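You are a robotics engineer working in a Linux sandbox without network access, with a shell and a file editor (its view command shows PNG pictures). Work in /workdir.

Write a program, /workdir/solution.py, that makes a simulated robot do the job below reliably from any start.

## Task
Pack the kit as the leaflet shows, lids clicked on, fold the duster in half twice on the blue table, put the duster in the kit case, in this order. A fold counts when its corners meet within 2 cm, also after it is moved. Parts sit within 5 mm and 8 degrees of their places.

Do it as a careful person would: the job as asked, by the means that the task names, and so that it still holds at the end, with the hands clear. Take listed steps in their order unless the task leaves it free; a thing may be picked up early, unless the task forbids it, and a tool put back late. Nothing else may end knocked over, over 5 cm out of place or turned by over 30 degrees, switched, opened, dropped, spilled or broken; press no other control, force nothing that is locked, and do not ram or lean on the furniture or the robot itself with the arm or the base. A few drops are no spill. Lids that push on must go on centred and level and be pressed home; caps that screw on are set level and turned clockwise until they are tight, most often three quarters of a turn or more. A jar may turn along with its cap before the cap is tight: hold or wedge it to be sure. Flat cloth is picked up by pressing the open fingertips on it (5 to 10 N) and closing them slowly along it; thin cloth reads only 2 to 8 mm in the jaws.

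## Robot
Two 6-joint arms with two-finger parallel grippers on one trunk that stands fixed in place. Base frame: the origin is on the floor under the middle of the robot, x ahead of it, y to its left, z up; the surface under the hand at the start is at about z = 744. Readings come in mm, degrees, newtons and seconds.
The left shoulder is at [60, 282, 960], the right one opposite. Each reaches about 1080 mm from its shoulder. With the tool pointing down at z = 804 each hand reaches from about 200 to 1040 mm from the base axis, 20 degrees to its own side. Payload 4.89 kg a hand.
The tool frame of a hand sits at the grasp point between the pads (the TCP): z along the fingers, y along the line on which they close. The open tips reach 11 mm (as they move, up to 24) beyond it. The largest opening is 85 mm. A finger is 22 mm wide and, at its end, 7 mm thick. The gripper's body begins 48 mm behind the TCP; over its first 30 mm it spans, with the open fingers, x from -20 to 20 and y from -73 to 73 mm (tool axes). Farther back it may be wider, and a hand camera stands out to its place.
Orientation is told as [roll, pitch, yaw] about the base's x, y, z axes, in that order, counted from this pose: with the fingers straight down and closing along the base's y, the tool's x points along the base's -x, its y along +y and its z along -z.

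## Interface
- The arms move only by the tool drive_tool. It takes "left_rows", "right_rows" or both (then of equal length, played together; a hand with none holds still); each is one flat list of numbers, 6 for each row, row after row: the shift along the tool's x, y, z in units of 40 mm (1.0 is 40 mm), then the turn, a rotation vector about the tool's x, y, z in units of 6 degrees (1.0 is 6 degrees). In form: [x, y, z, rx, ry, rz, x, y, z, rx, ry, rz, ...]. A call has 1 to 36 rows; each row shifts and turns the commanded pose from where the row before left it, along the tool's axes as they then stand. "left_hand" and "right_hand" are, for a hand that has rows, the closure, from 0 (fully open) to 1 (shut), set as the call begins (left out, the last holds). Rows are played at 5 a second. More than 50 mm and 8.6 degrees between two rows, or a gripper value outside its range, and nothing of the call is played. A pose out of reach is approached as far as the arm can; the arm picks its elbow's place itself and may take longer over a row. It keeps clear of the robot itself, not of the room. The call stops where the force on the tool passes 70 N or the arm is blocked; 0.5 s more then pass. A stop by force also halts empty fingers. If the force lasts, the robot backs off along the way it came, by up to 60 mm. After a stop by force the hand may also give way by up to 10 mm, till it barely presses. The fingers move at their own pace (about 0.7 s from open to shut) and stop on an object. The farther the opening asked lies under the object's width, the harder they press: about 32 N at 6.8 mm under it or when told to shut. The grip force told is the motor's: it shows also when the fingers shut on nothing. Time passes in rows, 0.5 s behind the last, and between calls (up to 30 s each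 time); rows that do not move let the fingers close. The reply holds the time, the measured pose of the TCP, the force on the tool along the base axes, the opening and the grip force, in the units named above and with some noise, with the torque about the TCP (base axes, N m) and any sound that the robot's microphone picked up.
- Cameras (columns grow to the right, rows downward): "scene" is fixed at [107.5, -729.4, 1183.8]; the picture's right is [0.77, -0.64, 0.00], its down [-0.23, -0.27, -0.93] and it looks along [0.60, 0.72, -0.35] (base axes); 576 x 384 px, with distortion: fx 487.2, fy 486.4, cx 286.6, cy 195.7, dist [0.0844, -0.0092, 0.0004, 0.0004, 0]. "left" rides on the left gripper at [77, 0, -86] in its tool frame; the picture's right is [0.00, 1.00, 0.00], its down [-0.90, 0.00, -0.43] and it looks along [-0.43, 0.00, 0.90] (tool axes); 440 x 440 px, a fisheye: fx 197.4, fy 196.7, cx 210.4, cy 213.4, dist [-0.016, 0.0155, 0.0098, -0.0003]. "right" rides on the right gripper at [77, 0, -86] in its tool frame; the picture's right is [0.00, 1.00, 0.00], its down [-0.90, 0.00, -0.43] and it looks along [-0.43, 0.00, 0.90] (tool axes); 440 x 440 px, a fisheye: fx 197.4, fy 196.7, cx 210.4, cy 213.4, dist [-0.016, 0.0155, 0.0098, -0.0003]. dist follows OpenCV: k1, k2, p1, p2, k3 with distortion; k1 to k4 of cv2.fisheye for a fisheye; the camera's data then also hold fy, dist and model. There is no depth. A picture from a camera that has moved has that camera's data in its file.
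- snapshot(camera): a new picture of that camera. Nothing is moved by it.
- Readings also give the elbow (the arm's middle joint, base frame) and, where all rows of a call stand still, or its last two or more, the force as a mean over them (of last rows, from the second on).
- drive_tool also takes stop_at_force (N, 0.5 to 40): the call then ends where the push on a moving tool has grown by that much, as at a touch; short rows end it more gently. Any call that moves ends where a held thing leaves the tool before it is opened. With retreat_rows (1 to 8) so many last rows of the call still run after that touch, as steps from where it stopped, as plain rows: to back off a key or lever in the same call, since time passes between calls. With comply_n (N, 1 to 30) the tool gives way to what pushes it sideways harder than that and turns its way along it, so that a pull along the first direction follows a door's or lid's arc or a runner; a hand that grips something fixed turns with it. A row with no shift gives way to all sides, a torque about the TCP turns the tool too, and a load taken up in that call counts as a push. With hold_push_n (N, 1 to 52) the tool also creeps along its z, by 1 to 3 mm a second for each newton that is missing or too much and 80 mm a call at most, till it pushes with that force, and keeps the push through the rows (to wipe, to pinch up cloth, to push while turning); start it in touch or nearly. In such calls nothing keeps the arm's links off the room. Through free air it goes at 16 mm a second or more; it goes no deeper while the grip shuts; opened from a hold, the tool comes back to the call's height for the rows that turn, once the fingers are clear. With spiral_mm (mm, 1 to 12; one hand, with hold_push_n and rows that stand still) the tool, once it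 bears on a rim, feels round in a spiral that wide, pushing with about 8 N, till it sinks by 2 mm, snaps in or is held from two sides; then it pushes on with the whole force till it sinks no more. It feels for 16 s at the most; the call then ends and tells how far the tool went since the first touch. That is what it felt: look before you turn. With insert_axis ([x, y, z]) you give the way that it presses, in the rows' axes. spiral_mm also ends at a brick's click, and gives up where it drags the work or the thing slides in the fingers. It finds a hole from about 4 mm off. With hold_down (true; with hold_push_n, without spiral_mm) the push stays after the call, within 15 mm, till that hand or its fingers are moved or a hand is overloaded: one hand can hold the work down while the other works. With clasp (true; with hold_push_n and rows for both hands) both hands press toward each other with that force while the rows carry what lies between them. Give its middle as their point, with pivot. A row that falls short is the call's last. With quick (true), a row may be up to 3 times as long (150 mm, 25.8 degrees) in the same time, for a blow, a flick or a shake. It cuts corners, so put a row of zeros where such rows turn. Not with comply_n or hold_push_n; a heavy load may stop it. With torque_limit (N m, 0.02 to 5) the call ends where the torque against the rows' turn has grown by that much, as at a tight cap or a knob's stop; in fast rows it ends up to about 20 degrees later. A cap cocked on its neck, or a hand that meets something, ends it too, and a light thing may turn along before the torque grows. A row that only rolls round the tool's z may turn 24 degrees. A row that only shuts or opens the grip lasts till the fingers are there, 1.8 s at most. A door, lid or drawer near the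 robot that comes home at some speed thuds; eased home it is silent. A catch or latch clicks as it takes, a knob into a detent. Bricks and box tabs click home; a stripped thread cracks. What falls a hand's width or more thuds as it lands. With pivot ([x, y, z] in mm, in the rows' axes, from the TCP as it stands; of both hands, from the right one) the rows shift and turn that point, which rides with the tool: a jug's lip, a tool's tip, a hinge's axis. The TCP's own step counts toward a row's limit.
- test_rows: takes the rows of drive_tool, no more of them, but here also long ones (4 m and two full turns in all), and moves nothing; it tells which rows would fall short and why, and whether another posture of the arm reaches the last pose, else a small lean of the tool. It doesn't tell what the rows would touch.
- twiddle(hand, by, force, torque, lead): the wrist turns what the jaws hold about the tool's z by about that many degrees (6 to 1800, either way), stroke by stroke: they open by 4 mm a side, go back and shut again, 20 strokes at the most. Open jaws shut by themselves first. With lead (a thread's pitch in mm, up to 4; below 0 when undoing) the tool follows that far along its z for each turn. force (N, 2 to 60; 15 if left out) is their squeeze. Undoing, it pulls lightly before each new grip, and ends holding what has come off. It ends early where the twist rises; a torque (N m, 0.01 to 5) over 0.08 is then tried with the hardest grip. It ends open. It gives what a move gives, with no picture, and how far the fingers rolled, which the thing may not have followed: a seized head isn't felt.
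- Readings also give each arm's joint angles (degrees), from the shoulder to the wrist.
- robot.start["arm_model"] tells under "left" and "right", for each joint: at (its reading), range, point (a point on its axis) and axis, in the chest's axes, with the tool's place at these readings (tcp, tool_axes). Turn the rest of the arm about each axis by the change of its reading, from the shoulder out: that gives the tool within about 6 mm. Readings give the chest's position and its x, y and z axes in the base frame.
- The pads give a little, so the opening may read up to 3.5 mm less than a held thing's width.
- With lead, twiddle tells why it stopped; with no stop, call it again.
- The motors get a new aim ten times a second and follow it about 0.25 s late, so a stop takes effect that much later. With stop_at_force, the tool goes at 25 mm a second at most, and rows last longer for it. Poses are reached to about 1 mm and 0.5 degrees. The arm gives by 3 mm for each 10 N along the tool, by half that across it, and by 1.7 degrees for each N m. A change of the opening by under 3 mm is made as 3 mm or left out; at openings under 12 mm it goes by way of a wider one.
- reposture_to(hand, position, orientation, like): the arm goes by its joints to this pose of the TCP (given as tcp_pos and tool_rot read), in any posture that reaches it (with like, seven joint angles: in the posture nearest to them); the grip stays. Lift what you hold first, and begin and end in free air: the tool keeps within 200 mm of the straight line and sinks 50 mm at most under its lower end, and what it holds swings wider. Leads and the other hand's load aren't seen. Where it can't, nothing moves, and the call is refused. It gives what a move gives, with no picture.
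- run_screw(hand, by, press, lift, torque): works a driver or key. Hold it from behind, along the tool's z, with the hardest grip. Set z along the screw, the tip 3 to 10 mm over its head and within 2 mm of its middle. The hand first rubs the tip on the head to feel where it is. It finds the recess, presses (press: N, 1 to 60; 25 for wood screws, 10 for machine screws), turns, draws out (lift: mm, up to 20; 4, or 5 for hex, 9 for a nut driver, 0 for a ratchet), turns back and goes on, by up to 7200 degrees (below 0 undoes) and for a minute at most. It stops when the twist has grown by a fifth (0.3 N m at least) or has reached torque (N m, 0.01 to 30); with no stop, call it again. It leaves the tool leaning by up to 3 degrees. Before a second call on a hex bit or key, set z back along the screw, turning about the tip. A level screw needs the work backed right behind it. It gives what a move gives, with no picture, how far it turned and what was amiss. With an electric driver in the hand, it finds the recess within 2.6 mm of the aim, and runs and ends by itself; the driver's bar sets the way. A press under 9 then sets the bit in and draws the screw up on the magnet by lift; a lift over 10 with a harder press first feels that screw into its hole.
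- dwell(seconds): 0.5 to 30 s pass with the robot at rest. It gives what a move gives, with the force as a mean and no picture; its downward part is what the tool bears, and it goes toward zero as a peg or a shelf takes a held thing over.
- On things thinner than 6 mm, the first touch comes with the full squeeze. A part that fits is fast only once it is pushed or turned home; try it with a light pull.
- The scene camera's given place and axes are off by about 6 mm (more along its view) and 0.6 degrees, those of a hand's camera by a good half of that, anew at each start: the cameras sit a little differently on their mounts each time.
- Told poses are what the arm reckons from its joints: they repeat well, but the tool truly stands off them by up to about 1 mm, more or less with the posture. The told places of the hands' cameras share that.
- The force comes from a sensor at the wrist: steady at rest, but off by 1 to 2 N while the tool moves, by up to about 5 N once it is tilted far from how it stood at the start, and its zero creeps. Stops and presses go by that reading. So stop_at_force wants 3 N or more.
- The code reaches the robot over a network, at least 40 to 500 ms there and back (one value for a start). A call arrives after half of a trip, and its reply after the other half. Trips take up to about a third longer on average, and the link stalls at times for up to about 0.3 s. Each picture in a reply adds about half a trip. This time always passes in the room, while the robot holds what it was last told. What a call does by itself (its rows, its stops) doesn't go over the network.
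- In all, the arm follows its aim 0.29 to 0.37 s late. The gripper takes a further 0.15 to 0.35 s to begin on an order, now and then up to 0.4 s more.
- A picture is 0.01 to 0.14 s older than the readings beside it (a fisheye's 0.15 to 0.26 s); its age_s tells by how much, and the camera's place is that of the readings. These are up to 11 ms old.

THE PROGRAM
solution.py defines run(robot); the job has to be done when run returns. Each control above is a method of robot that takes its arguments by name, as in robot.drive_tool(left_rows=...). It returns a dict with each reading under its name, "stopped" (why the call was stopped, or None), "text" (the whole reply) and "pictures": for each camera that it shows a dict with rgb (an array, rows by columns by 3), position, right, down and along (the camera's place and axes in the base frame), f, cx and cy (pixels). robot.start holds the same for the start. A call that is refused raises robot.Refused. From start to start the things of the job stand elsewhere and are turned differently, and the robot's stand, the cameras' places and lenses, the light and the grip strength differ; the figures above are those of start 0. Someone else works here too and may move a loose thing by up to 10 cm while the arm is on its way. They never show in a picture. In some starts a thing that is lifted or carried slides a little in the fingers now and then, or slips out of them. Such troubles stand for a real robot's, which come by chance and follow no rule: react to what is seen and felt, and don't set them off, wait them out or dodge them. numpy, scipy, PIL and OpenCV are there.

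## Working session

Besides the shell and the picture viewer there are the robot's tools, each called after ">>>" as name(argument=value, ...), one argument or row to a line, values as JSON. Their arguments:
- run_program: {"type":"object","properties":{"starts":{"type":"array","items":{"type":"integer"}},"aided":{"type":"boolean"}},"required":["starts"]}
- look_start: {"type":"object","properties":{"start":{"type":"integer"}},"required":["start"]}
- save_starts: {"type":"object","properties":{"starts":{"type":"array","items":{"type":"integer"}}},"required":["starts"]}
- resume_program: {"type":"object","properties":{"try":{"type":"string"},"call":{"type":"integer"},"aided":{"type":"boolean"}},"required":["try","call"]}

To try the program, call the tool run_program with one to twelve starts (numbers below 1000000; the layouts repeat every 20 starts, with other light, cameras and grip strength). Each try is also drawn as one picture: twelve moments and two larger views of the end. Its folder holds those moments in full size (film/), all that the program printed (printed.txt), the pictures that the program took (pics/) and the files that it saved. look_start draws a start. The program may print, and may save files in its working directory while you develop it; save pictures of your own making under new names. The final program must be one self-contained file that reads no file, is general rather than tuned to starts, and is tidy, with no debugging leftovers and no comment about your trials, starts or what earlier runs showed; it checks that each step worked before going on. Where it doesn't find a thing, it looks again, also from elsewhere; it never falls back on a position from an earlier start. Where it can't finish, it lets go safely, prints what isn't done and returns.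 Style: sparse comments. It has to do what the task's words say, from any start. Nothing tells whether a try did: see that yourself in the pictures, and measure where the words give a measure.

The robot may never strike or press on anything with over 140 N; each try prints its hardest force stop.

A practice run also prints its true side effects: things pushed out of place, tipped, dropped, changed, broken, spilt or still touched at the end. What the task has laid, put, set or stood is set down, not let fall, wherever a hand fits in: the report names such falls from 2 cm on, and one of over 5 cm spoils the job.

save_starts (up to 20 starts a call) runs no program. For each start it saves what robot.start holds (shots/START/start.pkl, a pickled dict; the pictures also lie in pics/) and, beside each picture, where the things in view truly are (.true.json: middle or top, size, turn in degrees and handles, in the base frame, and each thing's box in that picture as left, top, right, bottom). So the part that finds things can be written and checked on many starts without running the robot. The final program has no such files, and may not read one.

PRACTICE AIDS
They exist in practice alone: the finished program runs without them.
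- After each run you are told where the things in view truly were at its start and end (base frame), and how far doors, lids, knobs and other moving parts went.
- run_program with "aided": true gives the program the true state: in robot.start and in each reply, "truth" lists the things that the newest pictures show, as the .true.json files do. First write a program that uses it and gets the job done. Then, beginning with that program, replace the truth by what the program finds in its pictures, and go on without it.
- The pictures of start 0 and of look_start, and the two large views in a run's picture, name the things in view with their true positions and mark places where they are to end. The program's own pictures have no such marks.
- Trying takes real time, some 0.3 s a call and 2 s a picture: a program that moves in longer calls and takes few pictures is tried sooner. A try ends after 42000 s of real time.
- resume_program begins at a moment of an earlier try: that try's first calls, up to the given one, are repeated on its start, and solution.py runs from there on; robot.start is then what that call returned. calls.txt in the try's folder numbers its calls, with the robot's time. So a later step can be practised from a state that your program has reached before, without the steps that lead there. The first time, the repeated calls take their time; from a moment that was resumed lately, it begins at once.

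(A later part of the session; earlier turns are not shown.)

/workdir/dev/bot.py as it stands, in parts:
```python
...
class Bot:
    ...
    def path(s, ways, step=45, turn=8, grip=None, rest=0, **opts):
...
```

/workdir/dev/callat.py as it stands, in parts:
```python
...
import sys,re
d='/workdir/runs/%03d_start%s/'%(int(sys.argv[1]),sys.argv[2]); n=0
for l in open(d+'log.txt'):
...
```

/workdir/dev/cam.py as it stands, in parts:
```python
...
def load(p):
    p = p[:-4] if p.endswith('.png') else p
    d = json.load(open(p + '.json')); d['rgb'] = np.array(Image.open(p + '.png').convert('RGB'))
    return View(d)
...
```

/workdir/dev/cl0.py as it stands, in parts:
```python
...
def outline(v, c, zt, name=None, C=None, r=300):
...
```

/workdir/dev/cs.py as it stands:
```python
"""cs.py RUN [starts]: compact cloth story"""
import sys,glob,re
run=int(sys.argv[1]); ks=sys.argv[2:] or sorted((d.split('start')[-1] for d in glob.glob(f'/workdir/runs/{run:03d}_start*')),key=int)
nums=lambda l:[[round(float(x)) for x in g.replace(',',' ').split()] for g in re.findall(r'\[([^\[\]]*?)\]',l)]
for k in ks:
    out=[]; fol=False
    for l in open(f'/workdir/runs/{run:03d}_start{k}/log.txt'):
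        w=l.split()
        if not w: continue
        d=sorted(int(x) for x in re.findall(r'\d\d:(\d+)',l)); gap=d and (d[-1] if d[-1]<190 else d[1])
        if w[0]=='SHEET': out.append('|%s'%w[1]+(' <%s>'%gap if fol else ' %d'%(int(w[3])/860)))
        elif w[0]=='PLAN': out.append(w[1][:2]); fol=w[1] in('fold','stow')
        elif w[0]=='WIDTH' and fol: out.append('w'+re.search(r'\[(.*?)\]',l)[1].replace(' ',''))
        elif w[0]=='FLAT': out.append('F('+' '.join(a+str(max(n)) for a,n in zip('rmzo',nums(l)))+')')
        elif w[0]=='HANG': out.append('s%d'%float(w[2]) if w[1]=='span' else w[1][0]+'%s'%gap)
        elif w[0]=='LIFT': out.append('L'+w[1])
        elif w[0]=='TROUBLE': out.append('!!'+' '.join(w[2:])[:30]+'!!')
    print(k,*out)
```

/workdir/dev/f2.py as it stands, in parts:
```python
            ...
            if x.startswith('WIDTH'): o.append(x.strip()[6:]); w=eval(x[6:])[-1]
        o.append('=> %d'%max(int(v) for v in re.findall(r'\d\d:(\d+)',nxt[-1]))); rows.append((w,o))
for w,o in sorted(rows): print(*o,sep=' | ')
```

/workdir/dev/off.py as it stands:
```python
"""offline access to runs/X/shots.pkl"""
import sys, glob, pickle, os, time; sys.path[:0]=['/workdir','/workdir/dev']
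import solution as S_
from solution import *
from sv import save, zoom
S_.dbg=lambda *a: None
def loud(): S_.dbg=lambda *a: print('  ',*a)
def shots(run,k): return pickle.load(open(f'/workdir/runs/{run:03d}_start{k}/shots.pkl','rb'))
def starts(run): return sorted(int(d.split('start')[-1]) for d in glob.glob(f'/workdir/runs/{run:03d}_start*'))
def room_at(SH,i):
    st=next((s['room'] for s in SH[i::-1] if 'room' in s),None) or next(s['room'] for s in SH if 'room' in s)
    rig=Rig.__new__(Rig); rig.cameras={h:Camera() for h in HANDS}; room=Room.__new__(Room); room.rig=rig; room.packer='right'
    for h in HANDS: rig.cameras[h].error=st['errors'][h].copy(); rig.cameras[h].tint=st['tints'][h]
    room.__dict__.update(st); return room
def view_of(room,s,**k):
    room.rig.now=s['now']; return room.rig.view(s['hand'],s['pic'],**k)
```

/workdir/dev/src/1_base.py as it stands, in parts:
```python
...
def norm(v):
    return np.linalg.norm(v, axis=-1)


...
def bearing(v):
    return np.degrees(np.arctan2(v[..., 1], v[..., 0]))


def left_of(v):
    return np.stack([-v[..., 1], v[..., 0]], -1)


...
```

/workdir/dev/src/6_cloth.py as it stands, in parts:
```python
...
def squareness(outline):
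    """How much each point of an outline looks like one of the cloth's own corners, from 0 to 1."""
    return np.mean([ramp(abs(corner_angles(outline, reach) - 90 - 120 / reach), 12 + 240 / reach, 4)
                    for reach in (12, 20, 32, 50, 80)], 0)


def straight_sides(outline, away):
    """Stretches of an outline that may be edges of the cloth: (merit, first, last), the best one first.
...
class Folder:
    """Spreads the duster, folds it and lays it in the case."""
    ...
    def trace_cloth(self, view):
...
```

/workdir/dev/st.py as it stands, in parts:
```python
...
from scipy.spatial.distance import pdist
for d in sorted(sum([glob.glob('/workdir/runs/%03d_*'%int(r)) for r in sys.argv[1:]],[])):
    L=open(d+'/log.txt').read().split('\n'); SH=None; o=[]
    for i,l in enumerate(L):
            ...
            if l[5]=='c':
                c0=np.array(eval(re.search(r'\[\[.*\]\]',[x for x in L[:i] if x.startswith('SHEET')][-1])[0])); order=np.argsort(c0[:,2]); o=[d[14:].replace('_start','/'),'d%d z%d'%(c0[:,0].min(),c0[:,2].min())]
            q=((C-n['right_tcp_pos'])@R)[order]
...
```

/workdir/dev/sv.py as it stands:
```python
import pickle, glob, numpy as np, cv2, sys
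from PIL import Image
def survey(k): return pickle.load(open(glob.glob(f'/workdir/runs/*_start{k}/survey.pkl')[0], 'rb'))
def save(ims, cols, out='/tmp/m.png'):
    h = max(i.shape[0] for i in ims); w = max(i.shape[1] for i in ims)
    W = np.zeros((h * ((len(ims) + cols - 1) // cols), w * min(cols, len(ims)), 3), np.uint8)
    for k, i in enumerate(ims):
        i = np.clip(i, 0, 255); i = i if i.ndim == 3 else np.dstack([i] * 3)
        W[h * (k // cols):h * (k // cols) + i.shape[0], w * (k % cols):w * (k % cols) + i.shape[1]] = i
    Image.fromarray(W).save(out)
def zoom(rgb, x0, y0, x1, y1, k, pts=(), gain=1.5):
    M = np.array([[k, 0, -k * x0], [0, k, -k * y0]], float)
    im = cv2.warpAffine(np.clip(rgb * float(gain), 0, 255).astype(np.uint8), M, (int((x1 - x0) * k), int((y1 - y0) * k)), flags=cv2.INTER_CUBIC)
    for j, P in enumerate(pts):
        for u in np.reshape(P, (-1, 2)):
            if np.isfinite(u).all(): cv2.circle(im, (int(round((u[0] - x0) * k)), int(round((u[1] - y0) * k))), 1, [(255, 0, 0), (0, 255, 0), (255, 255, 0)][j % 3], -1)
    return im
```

```bash
cd /workdir; cat > dev/f3.py <<'E'
"""f3.py RUN.. : corners after the second fold in the stack's frame (along: away from crease 2, across: away from crease 1), layers bottom to top"""
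import glob,re,sys,numpy as np
rows=[]
for d in sorted(sum([glob.glob('/workdir/runs/%03d_*'%int(r)) for r in sys.argv[1:]],[])):
    L=[l for l in open(d+'/log.txt') if l[0]!=' ']
    C=lambda l:np.array(eval(re.search(r'\[\[.*\]\]',l)[0]),float)
    skew=10 if int(d.split('start')[1])%20==1 else 28
    for i,l in enumerate(L):
        if not l.startswith('LIFT'): continue
        s=[x for x in L[:i] if x.startswith('SHEET')][-1]; c0=C(s); nxt=[]
        for x in L[i+1:]:
            nxt.append(x)
            if x.startswith('SHEET'): break
        if not nxt[-1].startswith('SHEET'): continue
        lay=sorted([sorted((a,(a+1)%4),key=lambda q:-c0[q,1]) for a in range(4) if np.linalg.norm(c0[a]-c0[(a+1)%4])>200],key=lambda p:c0[p,2].sum())
        # left half ends as the far/top half or the near/bottom half
        c=C(nxt[-1]); left,right=[lay[1][0],lay[0][0]],[lay[1][1],lay[0][1]]
        order=(left+right[::-1]) if c[left,2].sum()<c[right,2].sum() else (right+left[::-1])
        a=np.radians(-skew); ah=np.array([np.cos(a),np.sin(a)]); lf=np.array([-ah[1],ah[0]])
        q=c[order]; al=-(q[:,:2]-q[:,:2].mean(0))@ah; ac=-(q[:,:2]-q[:,:2].mean(0))@lf
        w=[eval(x[6:]) for x in nxt if x.startswith('WIDTH')][0]
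        h=[C(x) for x in nxt if x.startswith('HANG hang')]
        sp=max(int(v) for v in re.findall(r'\d\d:(\d+)',nxt[-1]))
        f1=sorted(int(v) for v in re.findall(r'\d\d:(\d+)',s))[:2]
        f=lambda v:' '.join('%3d'%round(x) for x in v)
        rows.append((sp,d[14:].replace('_start','/')+'/'+s.split()[1],l.strip()[5:],'L' if order[0] in left else 'R','f1',f(f1),'w',w,'hang',f(h[0][order,2].mean()-h[0][order,2]) if h else '','along',f(al),'across',f(ac),'z',f(q[:,2])))
for r in sorted(rows): print(*r)
E
python3 dev/f3.py 62 63
```

```text
8 062/107/5 24 R f1   4   6 w [4.9, 3.2] hang   2   6  -2  -6 along  -4   4   2  -1 across   0   0   0   1 z   1   2   5   7
9 062/110/5 24 R f1   2   2 w [3.2, 4.3] hang   0   3   3  -6 along  -4  -1   5   1 across   1   2  -2  -1 z   0   2   2   5
10 062/106/5 24 R f1   5   6 w [4.4, 5.1] hang  -1   4   4  -6 along  -5   2   4  -2 across   3  -1  -1  -1 z   1   4   5   7
10 062/108/13 24 R f1   5   7 w [4.9, 4.1] hang   0   6   6 -11 along  -3   4   5  -6 across   1  -2   0   1 z   3   5   6   7
10 062/108/4 24 R f1   2   2 w [5.1, 5.7] hang  -1   4   5  -7 along  -4  -1   5   1 across   1   1  -3   1 z   3   5   5   7
10 062/114/11 33 R f1   4  11 w [3.2, 4.5] hang   1   5   2  -8 along  -3   4   3  -4 across   2  -3   1   0 z   2   8  10  11
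10 062/115/6 24 R f1   3   5 w [3.1, 6.8] hang   0   5   4  -9 along  -4   3   4  -3 across   4  -2   1  -2 z   2   2   3   6
10 063/118/5 37 R f1   3   4 w [4.4, 6.9] hang  -1   5   2  -6 along  -5   1   3   0 across   3   2  -3  -2 z   1   4   5   6
10 063/119/4 37 R f1   1   5 w [3.1, 3.9] hang  -3   5   5  -7 along  -5   0   5   0 across   2   2  -2  -1 z   2   3   4   5
11 062/112/16 33 R f1   3   4 w [3.0, 4.9] hang  -7   3   3   0 along  -5   0   5   1 across   4   0  -2  -2 z   1   2   3   5
12 062/104/6 33 R f1   3   7 w [3.7, 3.9] hang   1   4   5 -11 along  -4   4   6  -6 across   3  -1   0  -2 z   5   7   9  13
12 062/105/5 24 R f1   4  10 w [4.8, 4.0] hang   1   3   3  -8 along  -2   2   3  -3 across   2   0   0  -3 z   4   5   6  16
12 063/127/4 37 R f1   2   6 w [3.6, 4.0] hang   2   8   4 -14 along  -4   3   5  -5 across   2  -2  -1   1 z   3   3   4  11
13 062/106/15 24 R f1   3   5 w [4.8, 3.6] hang   0   6   4 -10 along  -1   4   5  -8 across   2  -1  -1   0 z   1   2   5   7
14 062/113/6 24 R f1   3   4 w [3.7, 6.5] hang  -2   3   4  -4 along  -7   3   4   0 across   7  -2  -1  -3 z   1   5   6   8
14 063/123/22 37 R f1   5   7 w [3.5, 6.8] hang  -3   5   4  -6 along  -8   4   6  -1 across   5   0   1  -5 z   3   2   7  11
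14 063/127/10 37 R f1   4   6 w [3.1, 4.0] hang   2   8   6 -16 along  -4   6   5  -7 across   1  -2   1  -1 z   3   3   4  10
14 063/129/5 37 R f1   6  17 w [4.5, 6.1] hang -13   8   6   0 along  -8   3   4   1 across   4   4  -5  -3 z   6   8   6   9
15 063/119/20 37 R f1   3   4 w [3.9, 3.9] hang   4   5   6 -15 along  -3   4   5  -6 across   3  -4   1   0 z   2  12  15  14
15 063/125/14 37 R f1   3   4 w [3.2, 4.0] hang  -2   8   4  -9 along  -6   6   4  -5 across   7  -3  -4  -1 z   2   5   6   8
16 063/141/17 37 R f1   8   8 w [3.5, 4.8] hang   3   6   8 -18 along   0   5   5 -10 across   2  -3   0   2 z   3   3   5   7
16 063/141/5 37 R f1   2   4 w [3.5, 4.8] hang   2   5   4 -12 along  -1   4   6  -9 across  -1  -4  -1   5 z   3   3   5   7
19 062/104/18 24 R f1   7   7 w [3.9, 2.8] hang  -4  10   2  -8 along -11   3   6   2 across   6   0  -3  -4 z   2   5   5  10
19 062/111/9 24 R f1   2   4 w [2.3, 6.0] hang  -2   4   3  -4 along  -8   2   5   1 across   8   1  -5  -3 z   2   5   5   7
20 062/112/8 33 R f1   2   5 w [5.7, 3.0] hang   1   9   9 -18 along -10   4  10  -4 across   5   2  -5  -2 z   1   3   4  11
20 063/117/6 37 R f1   3  15 w [4.0, 3.7] hang   2   9   7 -17 along  -3   6   6 -10 across   4  -2  -1  -1 z   5   4   6  17
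20 063/125/5 37 R f1   2   4 w [3.2, 4.8] hang  -8   0   8   0 along -11   0   7   4 across   8  -1  -2  -5 z   2   5   6   8
21 063/117/19 37 R f1   5  14 w [4.7, 4.3] hang   4   8   8 -20 along  -3   7   8 -12 across   3  -3   3  -4 z   2   4   6   8
23 062/107/17 24 R f1   6   6 w [3.2, 2.4] hang  -2   3  11 -11 along  -8   3  12  -7 across   9  -1  -5  -2 z   4   2   3   5
24 062/110/14 24 R f1   4   7 w [5.0, 2.5] hang  -7  13   7 -12 along -14   8   7  -1 across   8  -1  -5  -1 z   0   0   3   5
24 063/123/4 37 R f1   4   9 w [3.5, 4.3] hang   4  10   8 -21 along   3   7   7 -17 across  -2   0   1   1 z   2   5   7   7
24 063/133/12 37 R f1   9  12 w [3.2, 3.2] hang  -6   7  13 -15 along -10   8  12 -10 across   5   2   0  -7 z   2   1   1   6
24 063/141/11 37 R f1   2   3 w [2.8, 4.5] hang  -7   8  10 -10 along -10  10   9  -8 across   8  -4  -5   2 z   1   2   7  11
28 063/119/13 37 L f1   4   7 w [2.5, 3.9] hang   4  11  -7  -7 along   7  12  -8 -11 across  -7  -6   1  13 z  11   5  16   2
39 062/109/6 24 L f1   4  10 w [5.6, 2.4] hang  -6  12  14 -21 along  -4  13  11 -20 across   3 -11   0   8 z   7   3   3  10
42 063/133/6 37 R f1   4   6 w [2.0, 3.2] hang  -1  24 -10 -13 along  -3  19 -10  -6 across  -3 -20  11  11 z   1   1   1   4
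44 062/113/15 24 R f1   2   5 w [4.0, 3.1] hang   0  -9  13  -5 along  -9  -9  17   1 across  11  13 -22  -2 z   1   8   2   7
45 063/123/14 37 R f1   4   9 w [3.5, 2.4] hang  -3  13  -2  -7 along -15  17   9 -11 across  19 -14 -18  14 z   4   2  19  10
108 063/118/15 37 L f1   5   7 w [2.1, 3.2] hang -10  28   0 -18 along -21  34  24 -36 across  14 -40 -17  44 z   1   3   9   1
112 063/120/6 37 R f1   3   5 w [4.9, 2.8] hang -24  27  27 -29 along -29  28  28 -27 across  46 -50 -32  35 z   2   1   1   3
139 062/114/5 33 R f1   8   8 w [2.0, 2.5] hang -26  12  42 -28 along -39  36  36 -33 across  55 -55 -60  60 z   2   2   2   9
195 063/120/14 37 R f1   2   7 w [2.1, 2.4] hang -23  28  17 -21 along -28  45   3 -20 across  90 -68 -103  80 z   3   1  18   7
```

```bash
cd /workdir; cat dev/st.py; python3 dev/st.py 46 57 62 63; cat dev/shp.py
```

```text
"""st.py RUN.. : the corners in the clasp (across, depth from the fingertips), bottom layer first"""
import glob,re,sys,pickle,numpy as np
from scipy.spatial.transform import Rotation
from scipy.spatial.distance import pdist
for d in sorted(sum([glob.glob('/workdir/runs/%03d_*'%int(r)) for r in sys.argv[1:]],[])):
    L=open(d+'/log.txt').read().split('\n'); SH=None; o=[]
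    for i,l in enumerate(L):
        if l.startswith(('HANG clasped','HANG up','HANG laid')):
            SH=SH or pickle.load(open(d+'/shots.pkl','rb')); s=SH[int(L[i-1].split()[0][1:])]; n=s['now']
            R=Rotation.from_euler('xyz',n['right_tool_rot'],degrees=True).as_matrix()@np.diag([-1,1,-1]); C=np.array(s['T']['duster']['own_corners'])
            if l[5]=='c':
                c0=np.array(eval(re.search(r'\[\[.*\]\]',[x for x in L[:i] if x.startswith('SHEET')][-1])[0])); order=np.argsort(c0[:,2]); o=[d[14:].replace('_start','/'),'d%d z%d'%(c0[:,0].min(),c0[:,2].min())]
            q=((C-n['right_tcp_pos'])@R)[order]
            if l[5]!='u': o.append(l[5]+' '+' '.join('%d,%d'%(x,24.6-z) for x,y,z in q)+' w%.1f'%n['right_gripper_width'])
        elif l.startswith('SHEET') and o:
            c=np.array(eval(re.search(r'\[\[.*\]\]',l)[0])); print(*o,'=> %d flat %d adj %d z%s'%(pdist(c).max(),pdist(c[:,:2]).max(),np.linalg.norm(c-np.roll(c,1,0),axis=1).max(),c[order,2]),sep=' | '); o=[]
046/73 | d-25 z-1 | c 3,13 1,17 -1,15 3,21 w4.0 | l 0,13 0,16 0,16 5,20 w4.0 | => 8 flat 6 adj 8 z[ 5  7  8 12]
046/75 | d-26 z-4 | c 12,11 -3,18 -4,21 -3,23 w4.2 | l 11,12 -4,20 -4,21 -1,22 w4.2 | => 16 flat 16 adj 16 z[ 5  9 10 12]
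046/78 | d-28 z-3 | c 8,13 -1,19 -1,22 -5,18 w4.0 | l 5,13 -1,17 0,21 -3,17 w4.0 | => 19 flat 17 adj 19 z[ 6  9 10 16]
046/79 | d-20 z-3 | c -3,12 -2,15 12,3 15,12 w4.1 | l -5,12 -1,16 11,4 17,15 w3.3 | => 19 flat 18 adj 19 z[ 6 10  6 17]
046/80 | d-25 z1 | c 5,11 2,18 0,20 3,21 w4.1 | l 2,13 2,18 1,19 6,21 w4.1 | => 6 flat 5 adj 6 z[ 7  9 10 12]
046/84 | d-18 z-4 | c -11,6 -4,8 14,1 0,9 w4.0 | l -11,6 -5,9 14,-8 -1,10 w1.9 | => 22 flat 22 adj 16 z[ 5  5  6 12]
046/85 | d-24 z-1 | c 10,12 -1,13 -1,18 -3,21 w4.2 | l 9,11 0,13 0,19 -1,21 w4.2 | => 11 flat 11 adj 11 z[ 9 11 12 14]
057/102 | d-23 z1 | c -2,13 11,7 -2,17 8,15 w4.8 | l -7,14 7,7 -7,18 10,15 w3.9 | => 18 flat 16 adj 16 z[ 7  7 12 17]
057/103 | d-27 z-1 | c -1,15 10,9 -1,19 -4,21 w5.2 | l 1,14 6,11 2,18 0,19 w4.8 | => 8 flat 7 adj 8 z[ 8  6  9 11]
057/121 | d-24 z-2 | c 7,24 0,23 0,29 5,28 w4.0 | l 3,23 -3,22 4,28 9,28 w4.0 | => 17 flat 15 adj 14 z[ 6  8 11 16]
057/86 | d-30 z-9 | c 4,9 0,19 -2,20 2,21 w4.9 | l 0,9 0,20 0,21 8,21 w4.5 | => 11 flat 10 adj 10 z[ 5  9  9 12]
057/89 | d-27 z-1 | c 8,12 0,18 -1,23 -3,24 w4.3 | l 7,12 0,17 0,23 -3,23 w4.1 | => 11 flat 7 adj 11 z[ 6 11 14 15]
057/90 | d-24 z-4 | c -9,13 0,19 -1,18 20,3 w4.4 | l -7,16 0,20 0,17 54,-44 w4.0 | => 102 flat 102 adj 101 z[ 7  9 11  5]
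057/91 | d-26 z-7 | c 6,14 0,20 -6,20 3,22 w4.3 | l 4,14 0,20 -5,20 4,22 w4.0 | => 13 flat 13 adj 11 z[ 4  5  8 13]
057/92 | d-25 z-4 | c 9,12 0,15 -1,22 1,23 w4.0 | l 7,11 0,14 0,22 3,23 w4.0 | => 7 flat 6 adj 7 z[ 5  8  9 11]
062/104 | d-28 z3 | c 7,13 -1,19 -1,24 5,18 w4.4 | l 6,13 -3,18 -1,24 7,18 w3.9 | => 12 flat 11 adj 12 z[ 9 12 13 18]
062/105 | d-25 z1 | c 1,16 7,13 0,21 4,19 w4.4 | l -4,17 2,14 4,21 8,18 w4.0 | => 17 flat 12 adj 14 z[ 8  8 10 20]
062/106 | d-31 z-4 | c 6,13 -1,18 -2,22 2,21 w4.0 | l 2,13 -3,18 -4,23 6,21 w4.0 | => 12 flat 11 adj 11 z[ 5  9 11 12]
062/106 | d-28 z-7 | c 4,15 -2,18 -2,22 7,16 w4.0 | l 0,15 -7,18 4,23 12,16 w4.0 | => 21 flat 18 adj 18 z[ 5  6 10 17]
062/107 | d-25 z-2 | c 4,12 -2,18 0,19 1,20 w4.1 | l 0,12 0,19 0,19 4,21 w4.1 | => 10 flat 8 adj 9 z[ 5  7 10 13]
062/108 | d-27 z-3 | c 4,16 3,21 -3,20 1,24 w4.1 | l 3,16 3,20 -2,20 3,24 w4.1 | => 7 flat 7 adj 7 z[ 8  9 11 14]
062/108 | d-28 z-2 | c 5,16 -2,20 -1,25 5,23 w4.1 | l 5,16 -1,20 -1,25 7,24 w4.1 | => 11 flat 11 adj 11 z[ 7 10 12 13]
062/110 | d-24 z-6 | c 3,18 -1,20 7,14 1,22 w4.0 | l 2,19 -1,19 6,14 1,21 w4.0 | => 9 flat 9 adj 9 z[ 5  6  4 10]
062/111 | d-24 z0 | c 9,12 -3,18 -9,16 -4,19 w4.4 | l 7,12 -3,18 -10,18 -3,19 w3.6 | => 19 flat 19 adj 14 z[ 6  9 10 12]
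062/112 | d-22 z-2 | c 9,11 2,13 0,18 1,18 w4.2 | l 8,11 0,13 0,20 1,20 w3.4 | => 10 flat 10 adj 8 z[ 7  9  9 12]
062/113 | d-23 z-1 | c 11,10 -2,14 -3,17 0,18 w4.3 | l 10,11 -2,13 -4,16 0,18 w4.0 | => 13 flat 12 adj 12 z[ 5 10 12 13]
062/114 | d-27 z-2 | c 3,12 -5,17 -1,22 3,20 w4.0 | l 2,12 -3,17 0,21 4,20 w4.0 | => 11 flat 8 adj 11 z[ 6 13 15 17]
062/115 | d-25 z-1 | c 0,23 -2,18 7,14 4,20 w6.0 | l -2,23 -7,18 4,14 5,18 w4.0 | => 13 flat 13 adj 11 z[ 7  8  6 12]
063/117 | d-28 z-4 | c 6,7 0,24 -6,13 9,14 w4.0 | l 5,7 0,21 -8,14 10,14 w3.7 | => 17 flat 17 adj 13 z[ 6  9  8 12]
063/119 | d-27 z-1 | c 5,11 -3,14 -1,19 6,16 w3.9 | l 4,11 -1,15 2,19 6,16 w3.6 | => 19 flat 10 adj 17 z[ 6 18 24 22]
063/125 | d-24 z-3 | c 9,11 -6,16 -6,19 -1,22 w3.6 | l 9,12 -7,16 -7,18 0,22 w3.6 | => 11 flat 11 adj 11 z[ 8  9 10 12]
063/127 | d-27 z-3 | c -4,18 0,23 5,12 5,17 w4.0 | l -5,17 0,21 4,13 6,17 w4.0 | => 17 flat 15 adj 15 z[ 7  8  7 16]
063/141 | d-28 z-9 | c -9,18 -10,25 -2,20 4,31 w5.2 | l -9,18 -4,26 -9,20 10,31 w4.8 | => 23 flat 22 adj 19 z[10 15 10 15]
"""shp.py FOLDS RUN.. : outline features against the true corner gaps"""
import glob,re,sys
F=sys.argv[1]; rows=[]
for d in sorted(sum([glob.glob('/workdir/runs/%03d_*'%int(r)) for r in sys.argv[2:]],[])):
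    L=open(d+'/log.txt').read().split('\n'); plan=None
    for i,l in enumerate(L):
        if l.startswith('PLAN'): plan=l.split()[1]
        if l.startswith('TROUBLE'): plan=None
        if l.startswith('SHAPE '+F[0]):
            s=L[i-1]; dd=sorted(int(x) for x in re.findall(r'\d\d:(\d+)',s))
            n=[[round(float(x),1) for x in g.split()] for g in re.findall(r'\[([^\[\]]*?)\]',l)]; ln=float(l.split()[-1]); W=[ln/2,ln/2,ln*(3-int(F[0]))/2,ln*(3-int(F[0]))/2]
            if dd and plan==('stow' if F=='2s' else 'fold'): rows.append((dd[1] if F=='1' else dd[-1],d[14:].replace('_start','/')+'/'+s.split()[1],'area %.1f'%(100*int(s.split()[3])/W[0]/W[2]-100),'sides',[round(x-w) for x,w in zip(sorted(n[0]),W)],'miss',round(max(n[2])),'ex',[round(x-w) for x,w in zip(n[3],W[1:3])]))
            plan=None
for r in sorted(rows): print(*[str(x).replace(', ',',') for x in r])
```

```bash
cd /workdir/dev; cat tops.py; python3 tops.py 63 129 120; python3 cs.py 63 | grep -A3 -E "129|120" | cut -c1-1800 | head -20
```

```text
"""tops.py RUN [starts] [-s scale] : one row of top views per start"""
import sys,glob,cv2,numpy as np
from sv import save
a=sys.argv[1:]; sc=0.42; cols=10; last=None
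for o in ('-s','-c','-l'):
    if o in a:
        i=a.index(o); v=float(a[i+1]); del a[i:i+2]
        if o=='-s': sc=v
        elif o=='-c': cols=int(v)
        else: last=int(v)
run=int(a[0]); ks=a[1:] or sorted((d.split('start')[-1] for d in glob.glob(f'/workdir/runs/{run:03d}_start*')),key=int)
ims=[]
for k in ks:
    fs=sorted(glob.glob(f'/workdir/runs/{run:03d}_start{k}/top*.png'))
    for f in fs[-(last or 0):]:
        im=cv2.resize(cv2.imread(f)[...,::-1],None,fx=sc,fy=sc,interpolation=cv2.INTER_AREA); cv2.putText(im,k+'/'+f[-6:-4],(2,12),0,.45,(255,255,255)); ims.append(im)
    while fs and len(ims)%cols and not last: ims.append(0*im)
save(ims,cols)
120 |0 27 dr |1 50 sp s196 |2 80 sp s259 |3 98 sp s-259 |4 99 F(r11 m5 z5 o3) |5 100 F(r8 m5 z3 o3) fo w2.4,2.4 h17 |6 <5> fo L37 a4 p5 w4.9,2.8 h106 |7 <112> !!BAD!! dr |8 56 sp s169 |9 68 sp s229 |10 89 sp s-263 |11 81 sp s198 |12 83 sp s260 |13 100 F(r7 m5 z8 o3) fo w2.4,2.4 h5 |14 <7> fo L37 a8 p21 w2.1,2.4 h169 |15 <57> dr |16 31 sp s-263 |17 33 sp s88 |18 43 dr |19 32 sp s-254 |20 36 sp s147 |21 41 dr |22 35 sp s148 |23 39 sp s-174
122
123 !!jar the brown jar does not go !! !!jar stopped in row 5 (right ha!! !!jar stopped in row 6 (right ha!! !!the bottle does not go in!! |0 26 dr |1 41 sp s-250 |2 75 sp s255 |3 99 F(r7 m7 z4 o8) fo w2.4,2.7 h16 |4 <9> fo L37 a9 p13 w3.5,4.3 h54 |5 <24> !!GOOD!! dr |6 44 sp !!the fingers missed the duster!! |7 44 sp s-144 |8 43 dr |9 38 sp s139 |10 98 sp s255 |11 97 sp s262 |12 101 F(r8 m9 z3 o6) |13 101 F(r7 m9 z4 o7) fo w2.4,2.7 h14 |14 <9> fo L37 a9 p9 w3.5,2.4 h54 |15 <45> dr |16 41 sp s-235 |17 93 sp s252 |18 89 sp s220 |19 95 sp s242 |20 100 F(r8 m12 z5 o10) |21 101 F(r7 m7 z5 o5) fo w2.4,2.4 h10 |22 <7> fo L37 a6 p7 w3.5,6.8 h18 |23 <14>
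125 !!stopped in row 9 (right hand):!! |0 32 dr |1 44 sp s109 |2 53 sp s-253 |3 99 F(r13 m9 z14 o7) |4 100 F(r11 m4 z10 o3) fo w2.4,2.4 h37 |5 <4> fo L37 a4 p4 w3.2,4.8 h21 |6 <20> !!GOOD!! dr |7 60 sp s-215 |8 87 sp s227 |9 99 F(r10 m16 z9 o33) |10 97 sp s-255 |11 100 F(r21 m13 z6 o28) |12 100 F(r13 m19 z5 o36) sp s254 |13 100 F(r4 m8 z5 o6) fo w2.4,2.8 h14 |14 <4> fo L37 a5 p8 w3.2,4.0 h19 |15 <15> |16 <15> st w3.6 c18 u17 l17 |17 <11>
--
129 !!jar stopped in row 11 (right h!! !!lid stopped in row 17 (right h!! !!the bottle does not go in!! |0 29 dr |1 48 sp s116 |2 53 sp s-190 |3 87 sp s262 |4 100 F(r2 m7 z3 o6) fo w2.9,2.4 h26 |5 <17> fo L37 a17 p18 w4.5,6.1 h22 |6 <14> !!BAD!! dr |7 38 sp s-205 |8 40 sp s156 |9 44 dr |10 62 sp s103 |11 74 sp s-264 |12 74 sp s202 |13 84 sp s-261 |14 81 sp s-169 |15 85 sp s-252 |16 83 sp s191 |17 85 sp s-254 |18 80 sp s224 |19 89 sp s-261 |20 85 sp s226 |21 89 sp s-238 |22 81 sp s231 |23 88 sp s-245
133 !!stopped in row 12 (right hand)!! |0 24 dr |1 52 sp s215 |2 62 sp s-189 |3 92 sp s266 |4 101 F(r12 m12 z12 o17) |5 101 F(r16 m6 z13 o6) fo w2.5,2.5 h29 |6 <6> fo L37 a7 p14 w2.0,3.2 h54 |7 <42> !!BAD!! dr |8 32 sp s253 |9 57 sp s-258 |10 99 F(r11 m11 z9 o20) |11 100 F(r12 m11 z9 o20) fo w2.0,2.5 h27 |12 <12> fo L37 a13 p17 w3.2,3.2 h28 |13 <24> dr |14 27 sp s115 |15 29 sp s-165 |16 29 dr |17 34 sp s-253 |18 88 sp s259 |19 91 sp s-260 |20 94 sp s-256 |21 98 F(r14 m20 z1 o32) |22 99 F(r9 m22 z2 o40) sp s259 |23 98 sp s257
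141 |0 27 dr |1 57 sp s169 |2 79 sp s254 |3 96 sp s253 |4 100 F(r3 m3 z2 o2) fo w2.5,2.5 h5 |5 <4> fo L37 a3 p18 w3.5,4.8 h22 |6 <16> !!GOOD!! dr |7 57 sp s105 |8 65 sp s252 |9 99 F(r0 m10 z2 o8) |10 100 F(r0 m9 z2 o7) fo w2.5,2.5 h7 |11 <3> fo L37 a4 p12 w2.8,4.5 h29 |12 <24> dr |13 45 sp s-256 |14 50 sp s104 |15 62 sp s253 |16 99 F(r2 m5 z2 o4) fo w2.5,2.5 h27 |17 <8> fo L37 a8 p9 w3.5,4.8 h26 |18 <16> |19 <16> st w5.2 c19 u18 l24 |20 <22>
```

View /tmp/m.png

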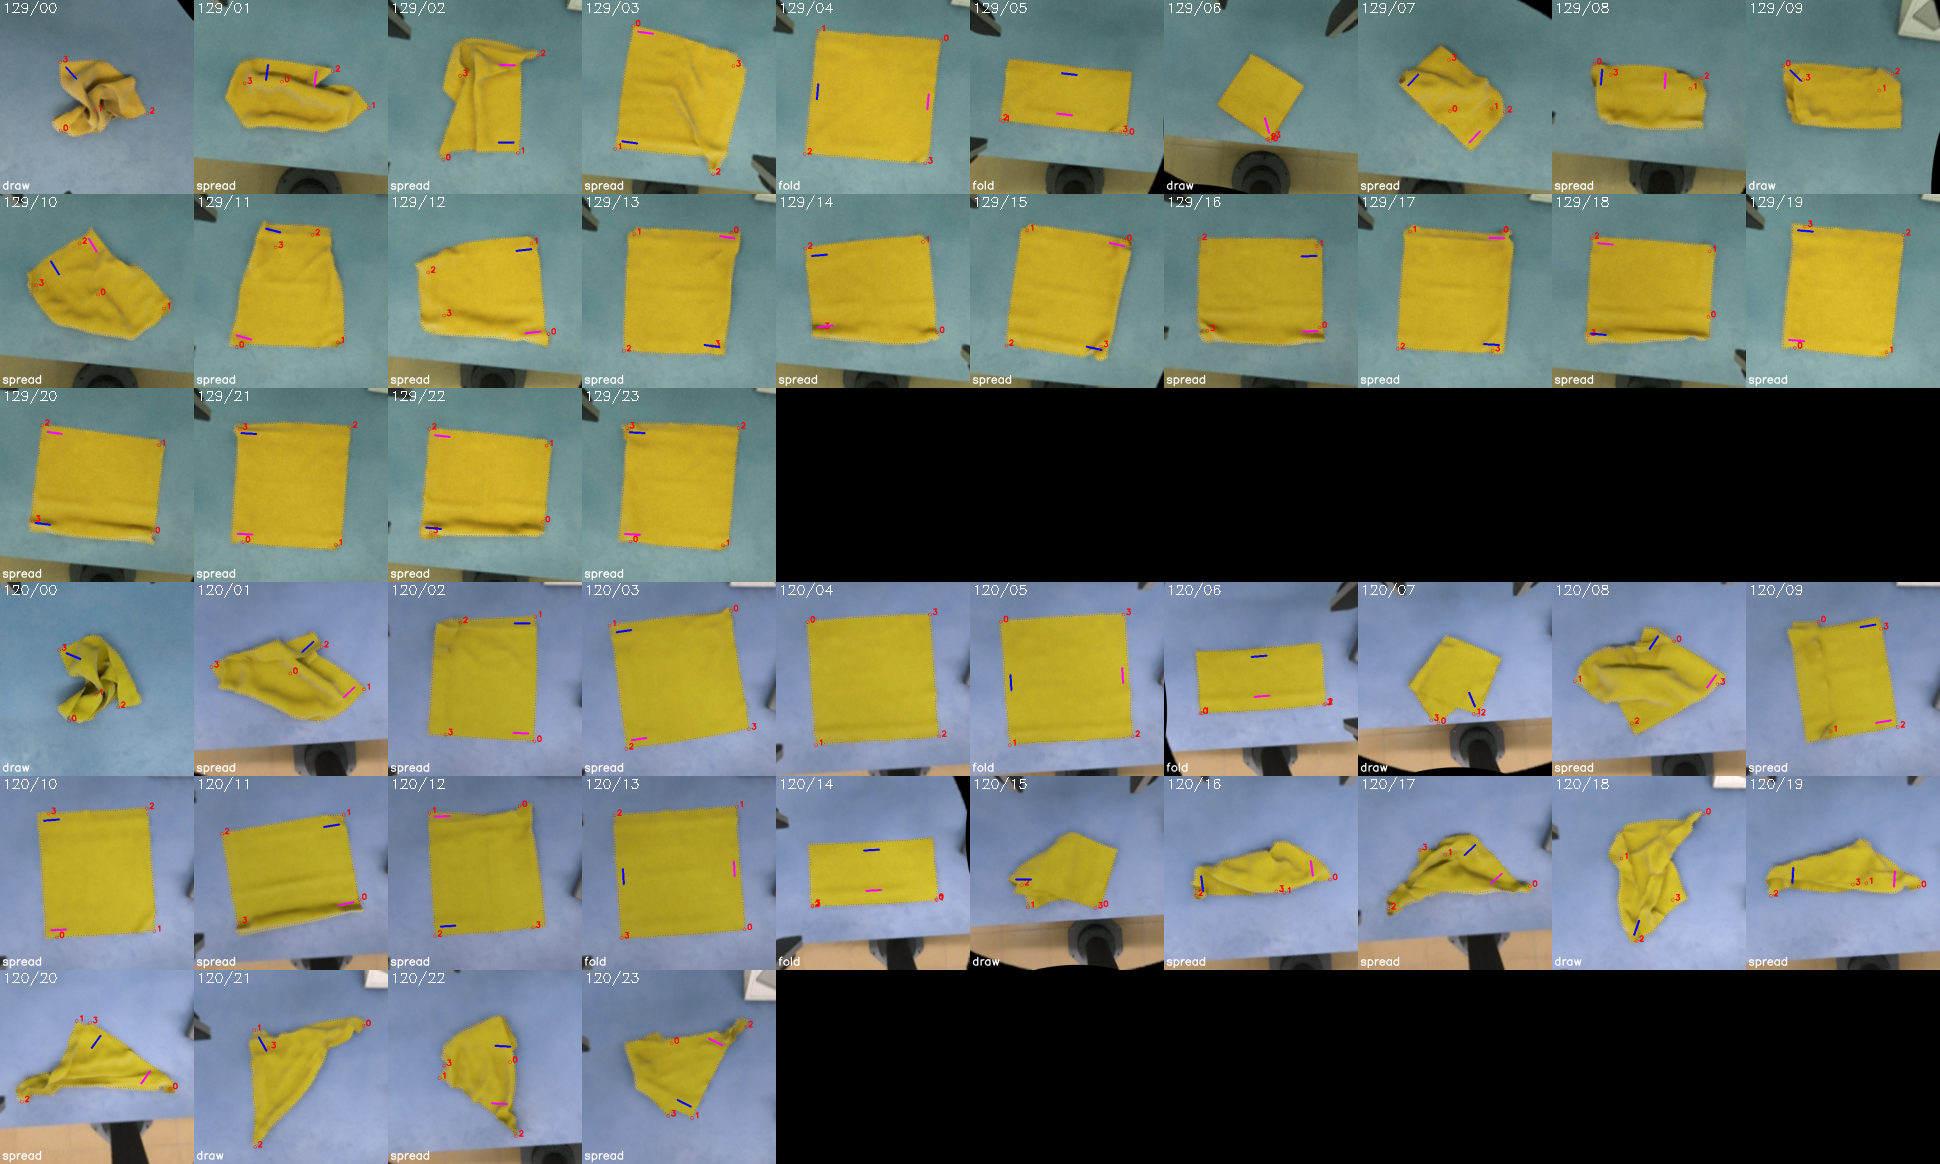

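```bash
cd /workdir; grep -E "^(SHEET|side|PLAN)" runs/063_start129/log.txt | cut -c1-170 | sed -n 30,75p
```

```text
side 1.43 [951.58  71.24 661.36 149.07] True
PLAN spread [933.14  49.12 731.42 -15.26   9.65  -2.63] [678.45 118.6  731.42 -15.26   5.79  -1.58] 23.43
SHEET 12 True 64096 [[90, 1, 3], [301, 64, 21], [208, 302, 1], [109, 254, 13]] 10:220 20:322 21:256 30:253 31:270 32:110 0.74
side 1.3 [ 586.62 -147.67  831.12 -120.52] True
PLAN spread [ 813.17  -91.87  731.42 -173.54    0.34    0.04] [ 617.01 -114.06  731.42    6.46    7.61    0.86] 36.16
SHEET 13 True 73086 [[420, 49, 1], [393, 279, 11], [114, 276, 1], [146, 67, 9]] 10:231 20:380 21:279 30:274 31:325 32:211 0.85
side 2.83 [ 656.92 -118.    945.31 -154.27] True
PLAN spread [676.15 -90.19 731.42  -7.95   0.    -0.  ] [ 935.11 -126.35  731.42   -7.95    3.96   -0.55] 31.79
SHEET 14 True 70254 [[111, 21, 13], [322, 76, 12], [279, 353, 1], [93, 294, 14]] 10:217 20:372 21:280 30:274 31:316 32:195 0.82
side 2.02 [835.91 176.3  629.6  161.93] True
PLAN spread [819.39 146.34 731.42   5.37 -10.17  -0.96] [650.46 130.46 731.42   5.37  10.17   0.96] 51.68
SHEET 15 True 73762 [[352, 15, 12], [353, 248, 11], [75, 270, 1], [95, 46, 1]] 10:232 20:376 21:278 30:259 31:327 32:225 0.84
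side 2.29 [ 596.78 -117.96  872.85 -177.73] True
PLAN spread [618.34 -90.72 731.42 -12.53   0.    -0.  ] [ 864.82 -145.51  731.42  167.47   -0.      0.  ] 44.41
SHEET 16 True 72178 [[131, 30, 6], [324, 56, 11], [311, 335, 2], [97, 295, 8]] 10:194 20:354 21:279 30:267 31:329 32:217 0.82
side 1.93 [ 628.14 -136.85  841.61 -132.94] True
PLAN spread [ 826.38 -101.93  731.42 -179.04    4.43    0.07] [ 647.91 -104.91  731.42    0.96   15.56    0.26] 28.28
SHEET 17 True 73298 [[419, 63, 2], [399, 279, 11], [119, 281, 3], [136, 55, 10]] 10:217 20:371 21:280 30:283 31:345 32:226 0.85
side 2.49 [ 659.92 -127.    944.59 -144.41] True
PLAN spread [679.   -99.09 731.42  -2.93   5.99  -0.31] [ 932.43 -112.05  731.42   -2.93    2.     -0.1 ] 57.15
SHEET 18 True 69175 [[159, 29, 1], [314, 42, 11], [317, 324, 3], [87, 310, 11]] 10:156 20:335 21:282 30:289 31:351 32:231 0.8
side 2.34 [870.84 144.71 625.09 157.96] True
PLAN spread [642.07 131.32 731.42  -4.39  11.96  -0.92] [857.11 114.83 731.42 175.61  11.96  -0.92] 23.21
SHEET 19 True 76715 [[121, 268, 1], [132, 50, 11], [414, 38, 3], [411, 272, 3]] 10:218 20:372 21:281 30:290 31:356 32:234 0.89
side 3.08 [963.03 113.97 672.08 138.17] True
PLAN spread [948.36  86.42 731.42  -4.62   9.97  -0.81] [687.26 107.52 731.42  -4.62   5.98  -0.48] 28.04
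SHEET 20 True 73111 [[91, 15, 7], [299, 20, 11], [319, 302, 3], [89, 301, 11]] 10:208 20:367 21:282 30:286 31:350 32:230 0.84
side 2.31 [868.71 122.73 621.15 150.43] True
PLAN spread [636.27 123.48 731.42  -7.38  11.9   -1.54] [852.67  95.44 731.42 172.62   7.93  -1.03] 43.44
SHEET 21 True 76655 [[115, 262, 1], [130, 42, 11], [412, 35, 3], [381, 296, 1]] 10:221 20:373 21:282 30:268 31:357 32:262 0.89
side 2.84 [937.93 122.58 665.93 133.64] True
PLAN spread [922.13  92.3  731.42  -2.2    2.    -0.08] [682.19 101.51 731.42  -2.2    6.    -0.23] 41.39
SHEET 22 True 70440 [[133, 25, 2], [314, 34, 11], [326, 315, 1], [81, 288, 1]] 10:181 20:348 21:282 30:268 31:345 32:247 0.8
side 2.37 [877.09 135.53 625.84 159.29] True
PLAN spread [642.48 128.27 731.42  -5.43  11.95  -1.14] [862.39 107.35 731.42 174.57  11.95  -1.14] 28.75
SHEET 23 True 75894 [[117, 265, 1], [130, 46, 11], [411, 36, 5], [385, 300, 1]] 10:220 20:372 21:281 30:270 31:360 32:265 0.88
side 2.95 [940.62 125.59 667.36 132.91] True
PLAN spread [925.06  93.   731.42  -2.7    2.    -0.09] [683.01 104.43 731.42  -2.7    5.99  -0.28] 43.29
```

```bash
cd /workdir/dev; cat > sh.py <<'E'
"""helpers: sheets of a run, offline"""
from off import *
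def folder_at(SH,i):
    room=room_at(SH,i); f=Folder.__new__(Folder); f.room,f.rig=room,room.rig; f.middle=SH[i]['middle']; f.held_line=SH[i].get('held_line'); f.lane=SH[i].get('lane'); f.across=bearing(left_of(room.inward)); f.things=np.array([[9999.,0,0]]); return f
def sheets(run,k):
    SH=shots(run,k)
    for n,i in enumerate([i for i,s in enumerate(SH) if s['tag']=='sheet']):
        f=folder_at(SH,i); v=view_of(f.room,SH[i]); yield n,f,v,SH[i]
E
cat > /tmp/t.py <<'E'
import sys; sys.path.insert(0,'/workdir/dev')
from sh import *
for n,f,v,s in sheets(63,129):
    if n<13: continue
    sheet,_=f.trace_cloth(v); C=np.array(s['T']['duster']['own_corners'])[:,:2]; seen=[]; o=[]
    sq=squareness(sheet.outline)
    for m,a,b in straight_sides(sheet.outline,f.room.inward):
        key=tuple(cdist(sheet.outline[[a,b]],C).argmin(1))
        if key in seen: continue
        seen.append(key); o.append('%d-%d m%.2f sq %.2f %.2f L%d'%(*key,m,sq[a],sq[b],norm(sheet.outline[a]-sheet.outline[b])))
    print(n,*o[:4],sep=' | ')
E
python3 /tmp/t.py
```

```text
13 | 3-0 m2.83 sq 0.87 0.87 L290 | 0-1 m1.93 sq 0.87 0.00 L239 | 2-3 m1.56 sq 0.58 0.87 L232 | 1-2 m1.54 sq 0.00 0.58 L264
14 | 2-3 m2.02 sq 0.75 0.55 L206 | 0-1 m1.78 sq 0.83 0.00 L221 | 1-2 m1.73 sq 0.00 0.75 L267 | 2-2 m1.21 sq 0.00 0.75 L136
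15 | 3-0 m2.29 sq 0.54 0.87 L282 | 0-1 m1.71 sq 0.87 0.00 L238 | 1-2 m1.47 sq 0.00 0.67 L264 | 2-3 m1.19 sq 0.67 0.35 L225
16 | 0-1 m1.93 sq 0.98 0.00 L213 | 1-2 m1.82 sq 0.00 0.81 L266 | 2-3 m1.40 sq 0.81 0.00 L185 | 3-0 m0.93 sq 0.11 0.98 L282
17 | 3-0 m2.49 sq 0.89 0.96 L285 | 1-2 m2.34 sq 0.38 0.95 L278 | 2-3 m2.16 sq 0.95 0.88 L247 | 0-1 m1.98 sq 0.96 0.28 L238
18 | 2-3 m2.34 sq 0.94 0.61 L246 | 1-2 m2.15 sq 0.20 0.93 L279 | 3-0 m2.02 sq 0.76 0.77 L285 | 0-1 m1.74 sq 0.77 0.10 L201
19 | 3-0 m3.08 sq 0.89 1.00 L291 | 2-3 m2.90 sq 0.94 0.89 L260 | 1-2 m2.11 sq 0.03 0.94 L276 | 0-1 m1.51 sq 1.00 0.07 L240
20 | 2-3 m2.31 sq 0.85 0.79 L249 | 3-0 m2.24 sq 0.79 1.00 L290 | 1-2 m1.99 sq 0.11 0.85 L278 | 0-1 m1.97 sq 1.00 0.01 L220
21 | 3-0 m2.84 sq 0.83 0.97 L272 | 1-2 m2.21 sq 0.07 0.92 L278 | 2-3 m2.19 sq 0.92 0.75 L265 | 0-1 m1.48 sq 0.96 0.04 L239
22 | 2-3 m2.37 sq 0.79 0.52 L252 | 1-2 m1.74 sq 0.00 0.79 L268 | 3-0 m1.23 sq 0.65 0.15 L285 | 0-1 m1.14 sq 0.27 0.00 L195
23 | 3-0 m2.95 sq 0.99 0.98 L273 | 2-3 m2.48 sq 0.97 0.99 L272 | 1-2 m2.21 sq 0.05 0.97 L276 | 0-1 m1.48 sq 0.98 0.07 L239
```

```bash
cd /workdir/dev; cat sv.py; cat > pin.py <<'E'
"""pin.py RUN/START/SHEET.. : right camera at the arch and the pinch"""
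import sys,pickle,cv2,numpy as np,re
from sv import save
ims=[]
for a in sys.argv[1:]:
    r,k,n=a.split('/'); d='/workdir/runs/%03d_start%s'%(int(r),k); L=open(d+'/log.txt').read().split('\n'); SH=pickle.load(open(d+'/shots.pkl','rb'))
    i=next(i for i,l in enumerate(L) if l.startswith('SHEET %s '%n))
    for j in range(i+1,len(L)):
        if L[j].startswith('SHEET'): break
        if L[j].startswith('HANG'):
            s=SH[int(L[j-1].split()[0][1:])]; p=s['pic']; cx,cy=int(p['cx']),int(p['cy'])
            im=np.asarray(p['rgb'],np.uint8)[cy-45:cy+75,cx-70:cx+70]; im=cv2.resize(im,None,fx=2.2,fy=2.2,interpolation=cv2.INTER_CUBIC)
            cv2.putText(im,a+' '+L[j].split()[1],(2,14),0,.5,(255,255,255)); ims.append(im)
save(ims,6)
E
python3 pin.py 62/108/4 62/113/6 62/106/15 63/123/4 62/109/6 62/107/17 62/113/15 63/120/6 62/114/5 63/141/11
```

```text
import pickle, glob, numpy as np, cv2, sys
from PIL import Image
def survey(k): return pickle.load(open(glob.glob(f'/workdir/runs/*_start{k}/survey.pkl')[0], 'rb'))
def save(ims, cols, out='/tmp/m.png'):
    h = max(i.shape[0] for i in ims); w = max(i.shape[1] for i in ims)
    W = np.zeros((h * ((len(ims) + cols - 1) // cols), w * min(cols, len(ims)), 3), np.uint8)
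    for k, i in enumerate(ims):
        i = np.clip(i, 0, 255); i = i if i.ndim == 3 else np.dstack([i] * 3)
        W[h * (k // cols):h * (k // cols) + i.shape[0], w * (k % cols):w * (k % cols) + i.shape[1]] = i
    Image.fromarray(W).save(out)
def zoom(rgb, x0, y0, x1, y1, k, pts=(), gain=1.5):
    M = np.array([[k, 0, -k * x0], [0, k, -k * y0]], float)
    im = cv2.warpAffine(np.clip(rgb * float(gain), 0, 255).astype(np.uint8), M, (int((x1 - x0) * k), int((y1 - y0) * k)), flags=cv2.INTER_CUBIC)
    for j, P in enumerate(pts):
        for u in np.reshape(P, (-1, 2)):
            if np.isfinite(u).all(): cv2.circle(im, (int(round((u[0] - x0) * k)), int(round((u[1] - y0) * k))), 1, [(255, 0, 0), (0, 255, 0), (255, 255, 0)][j % 3], -1)
    return im
```

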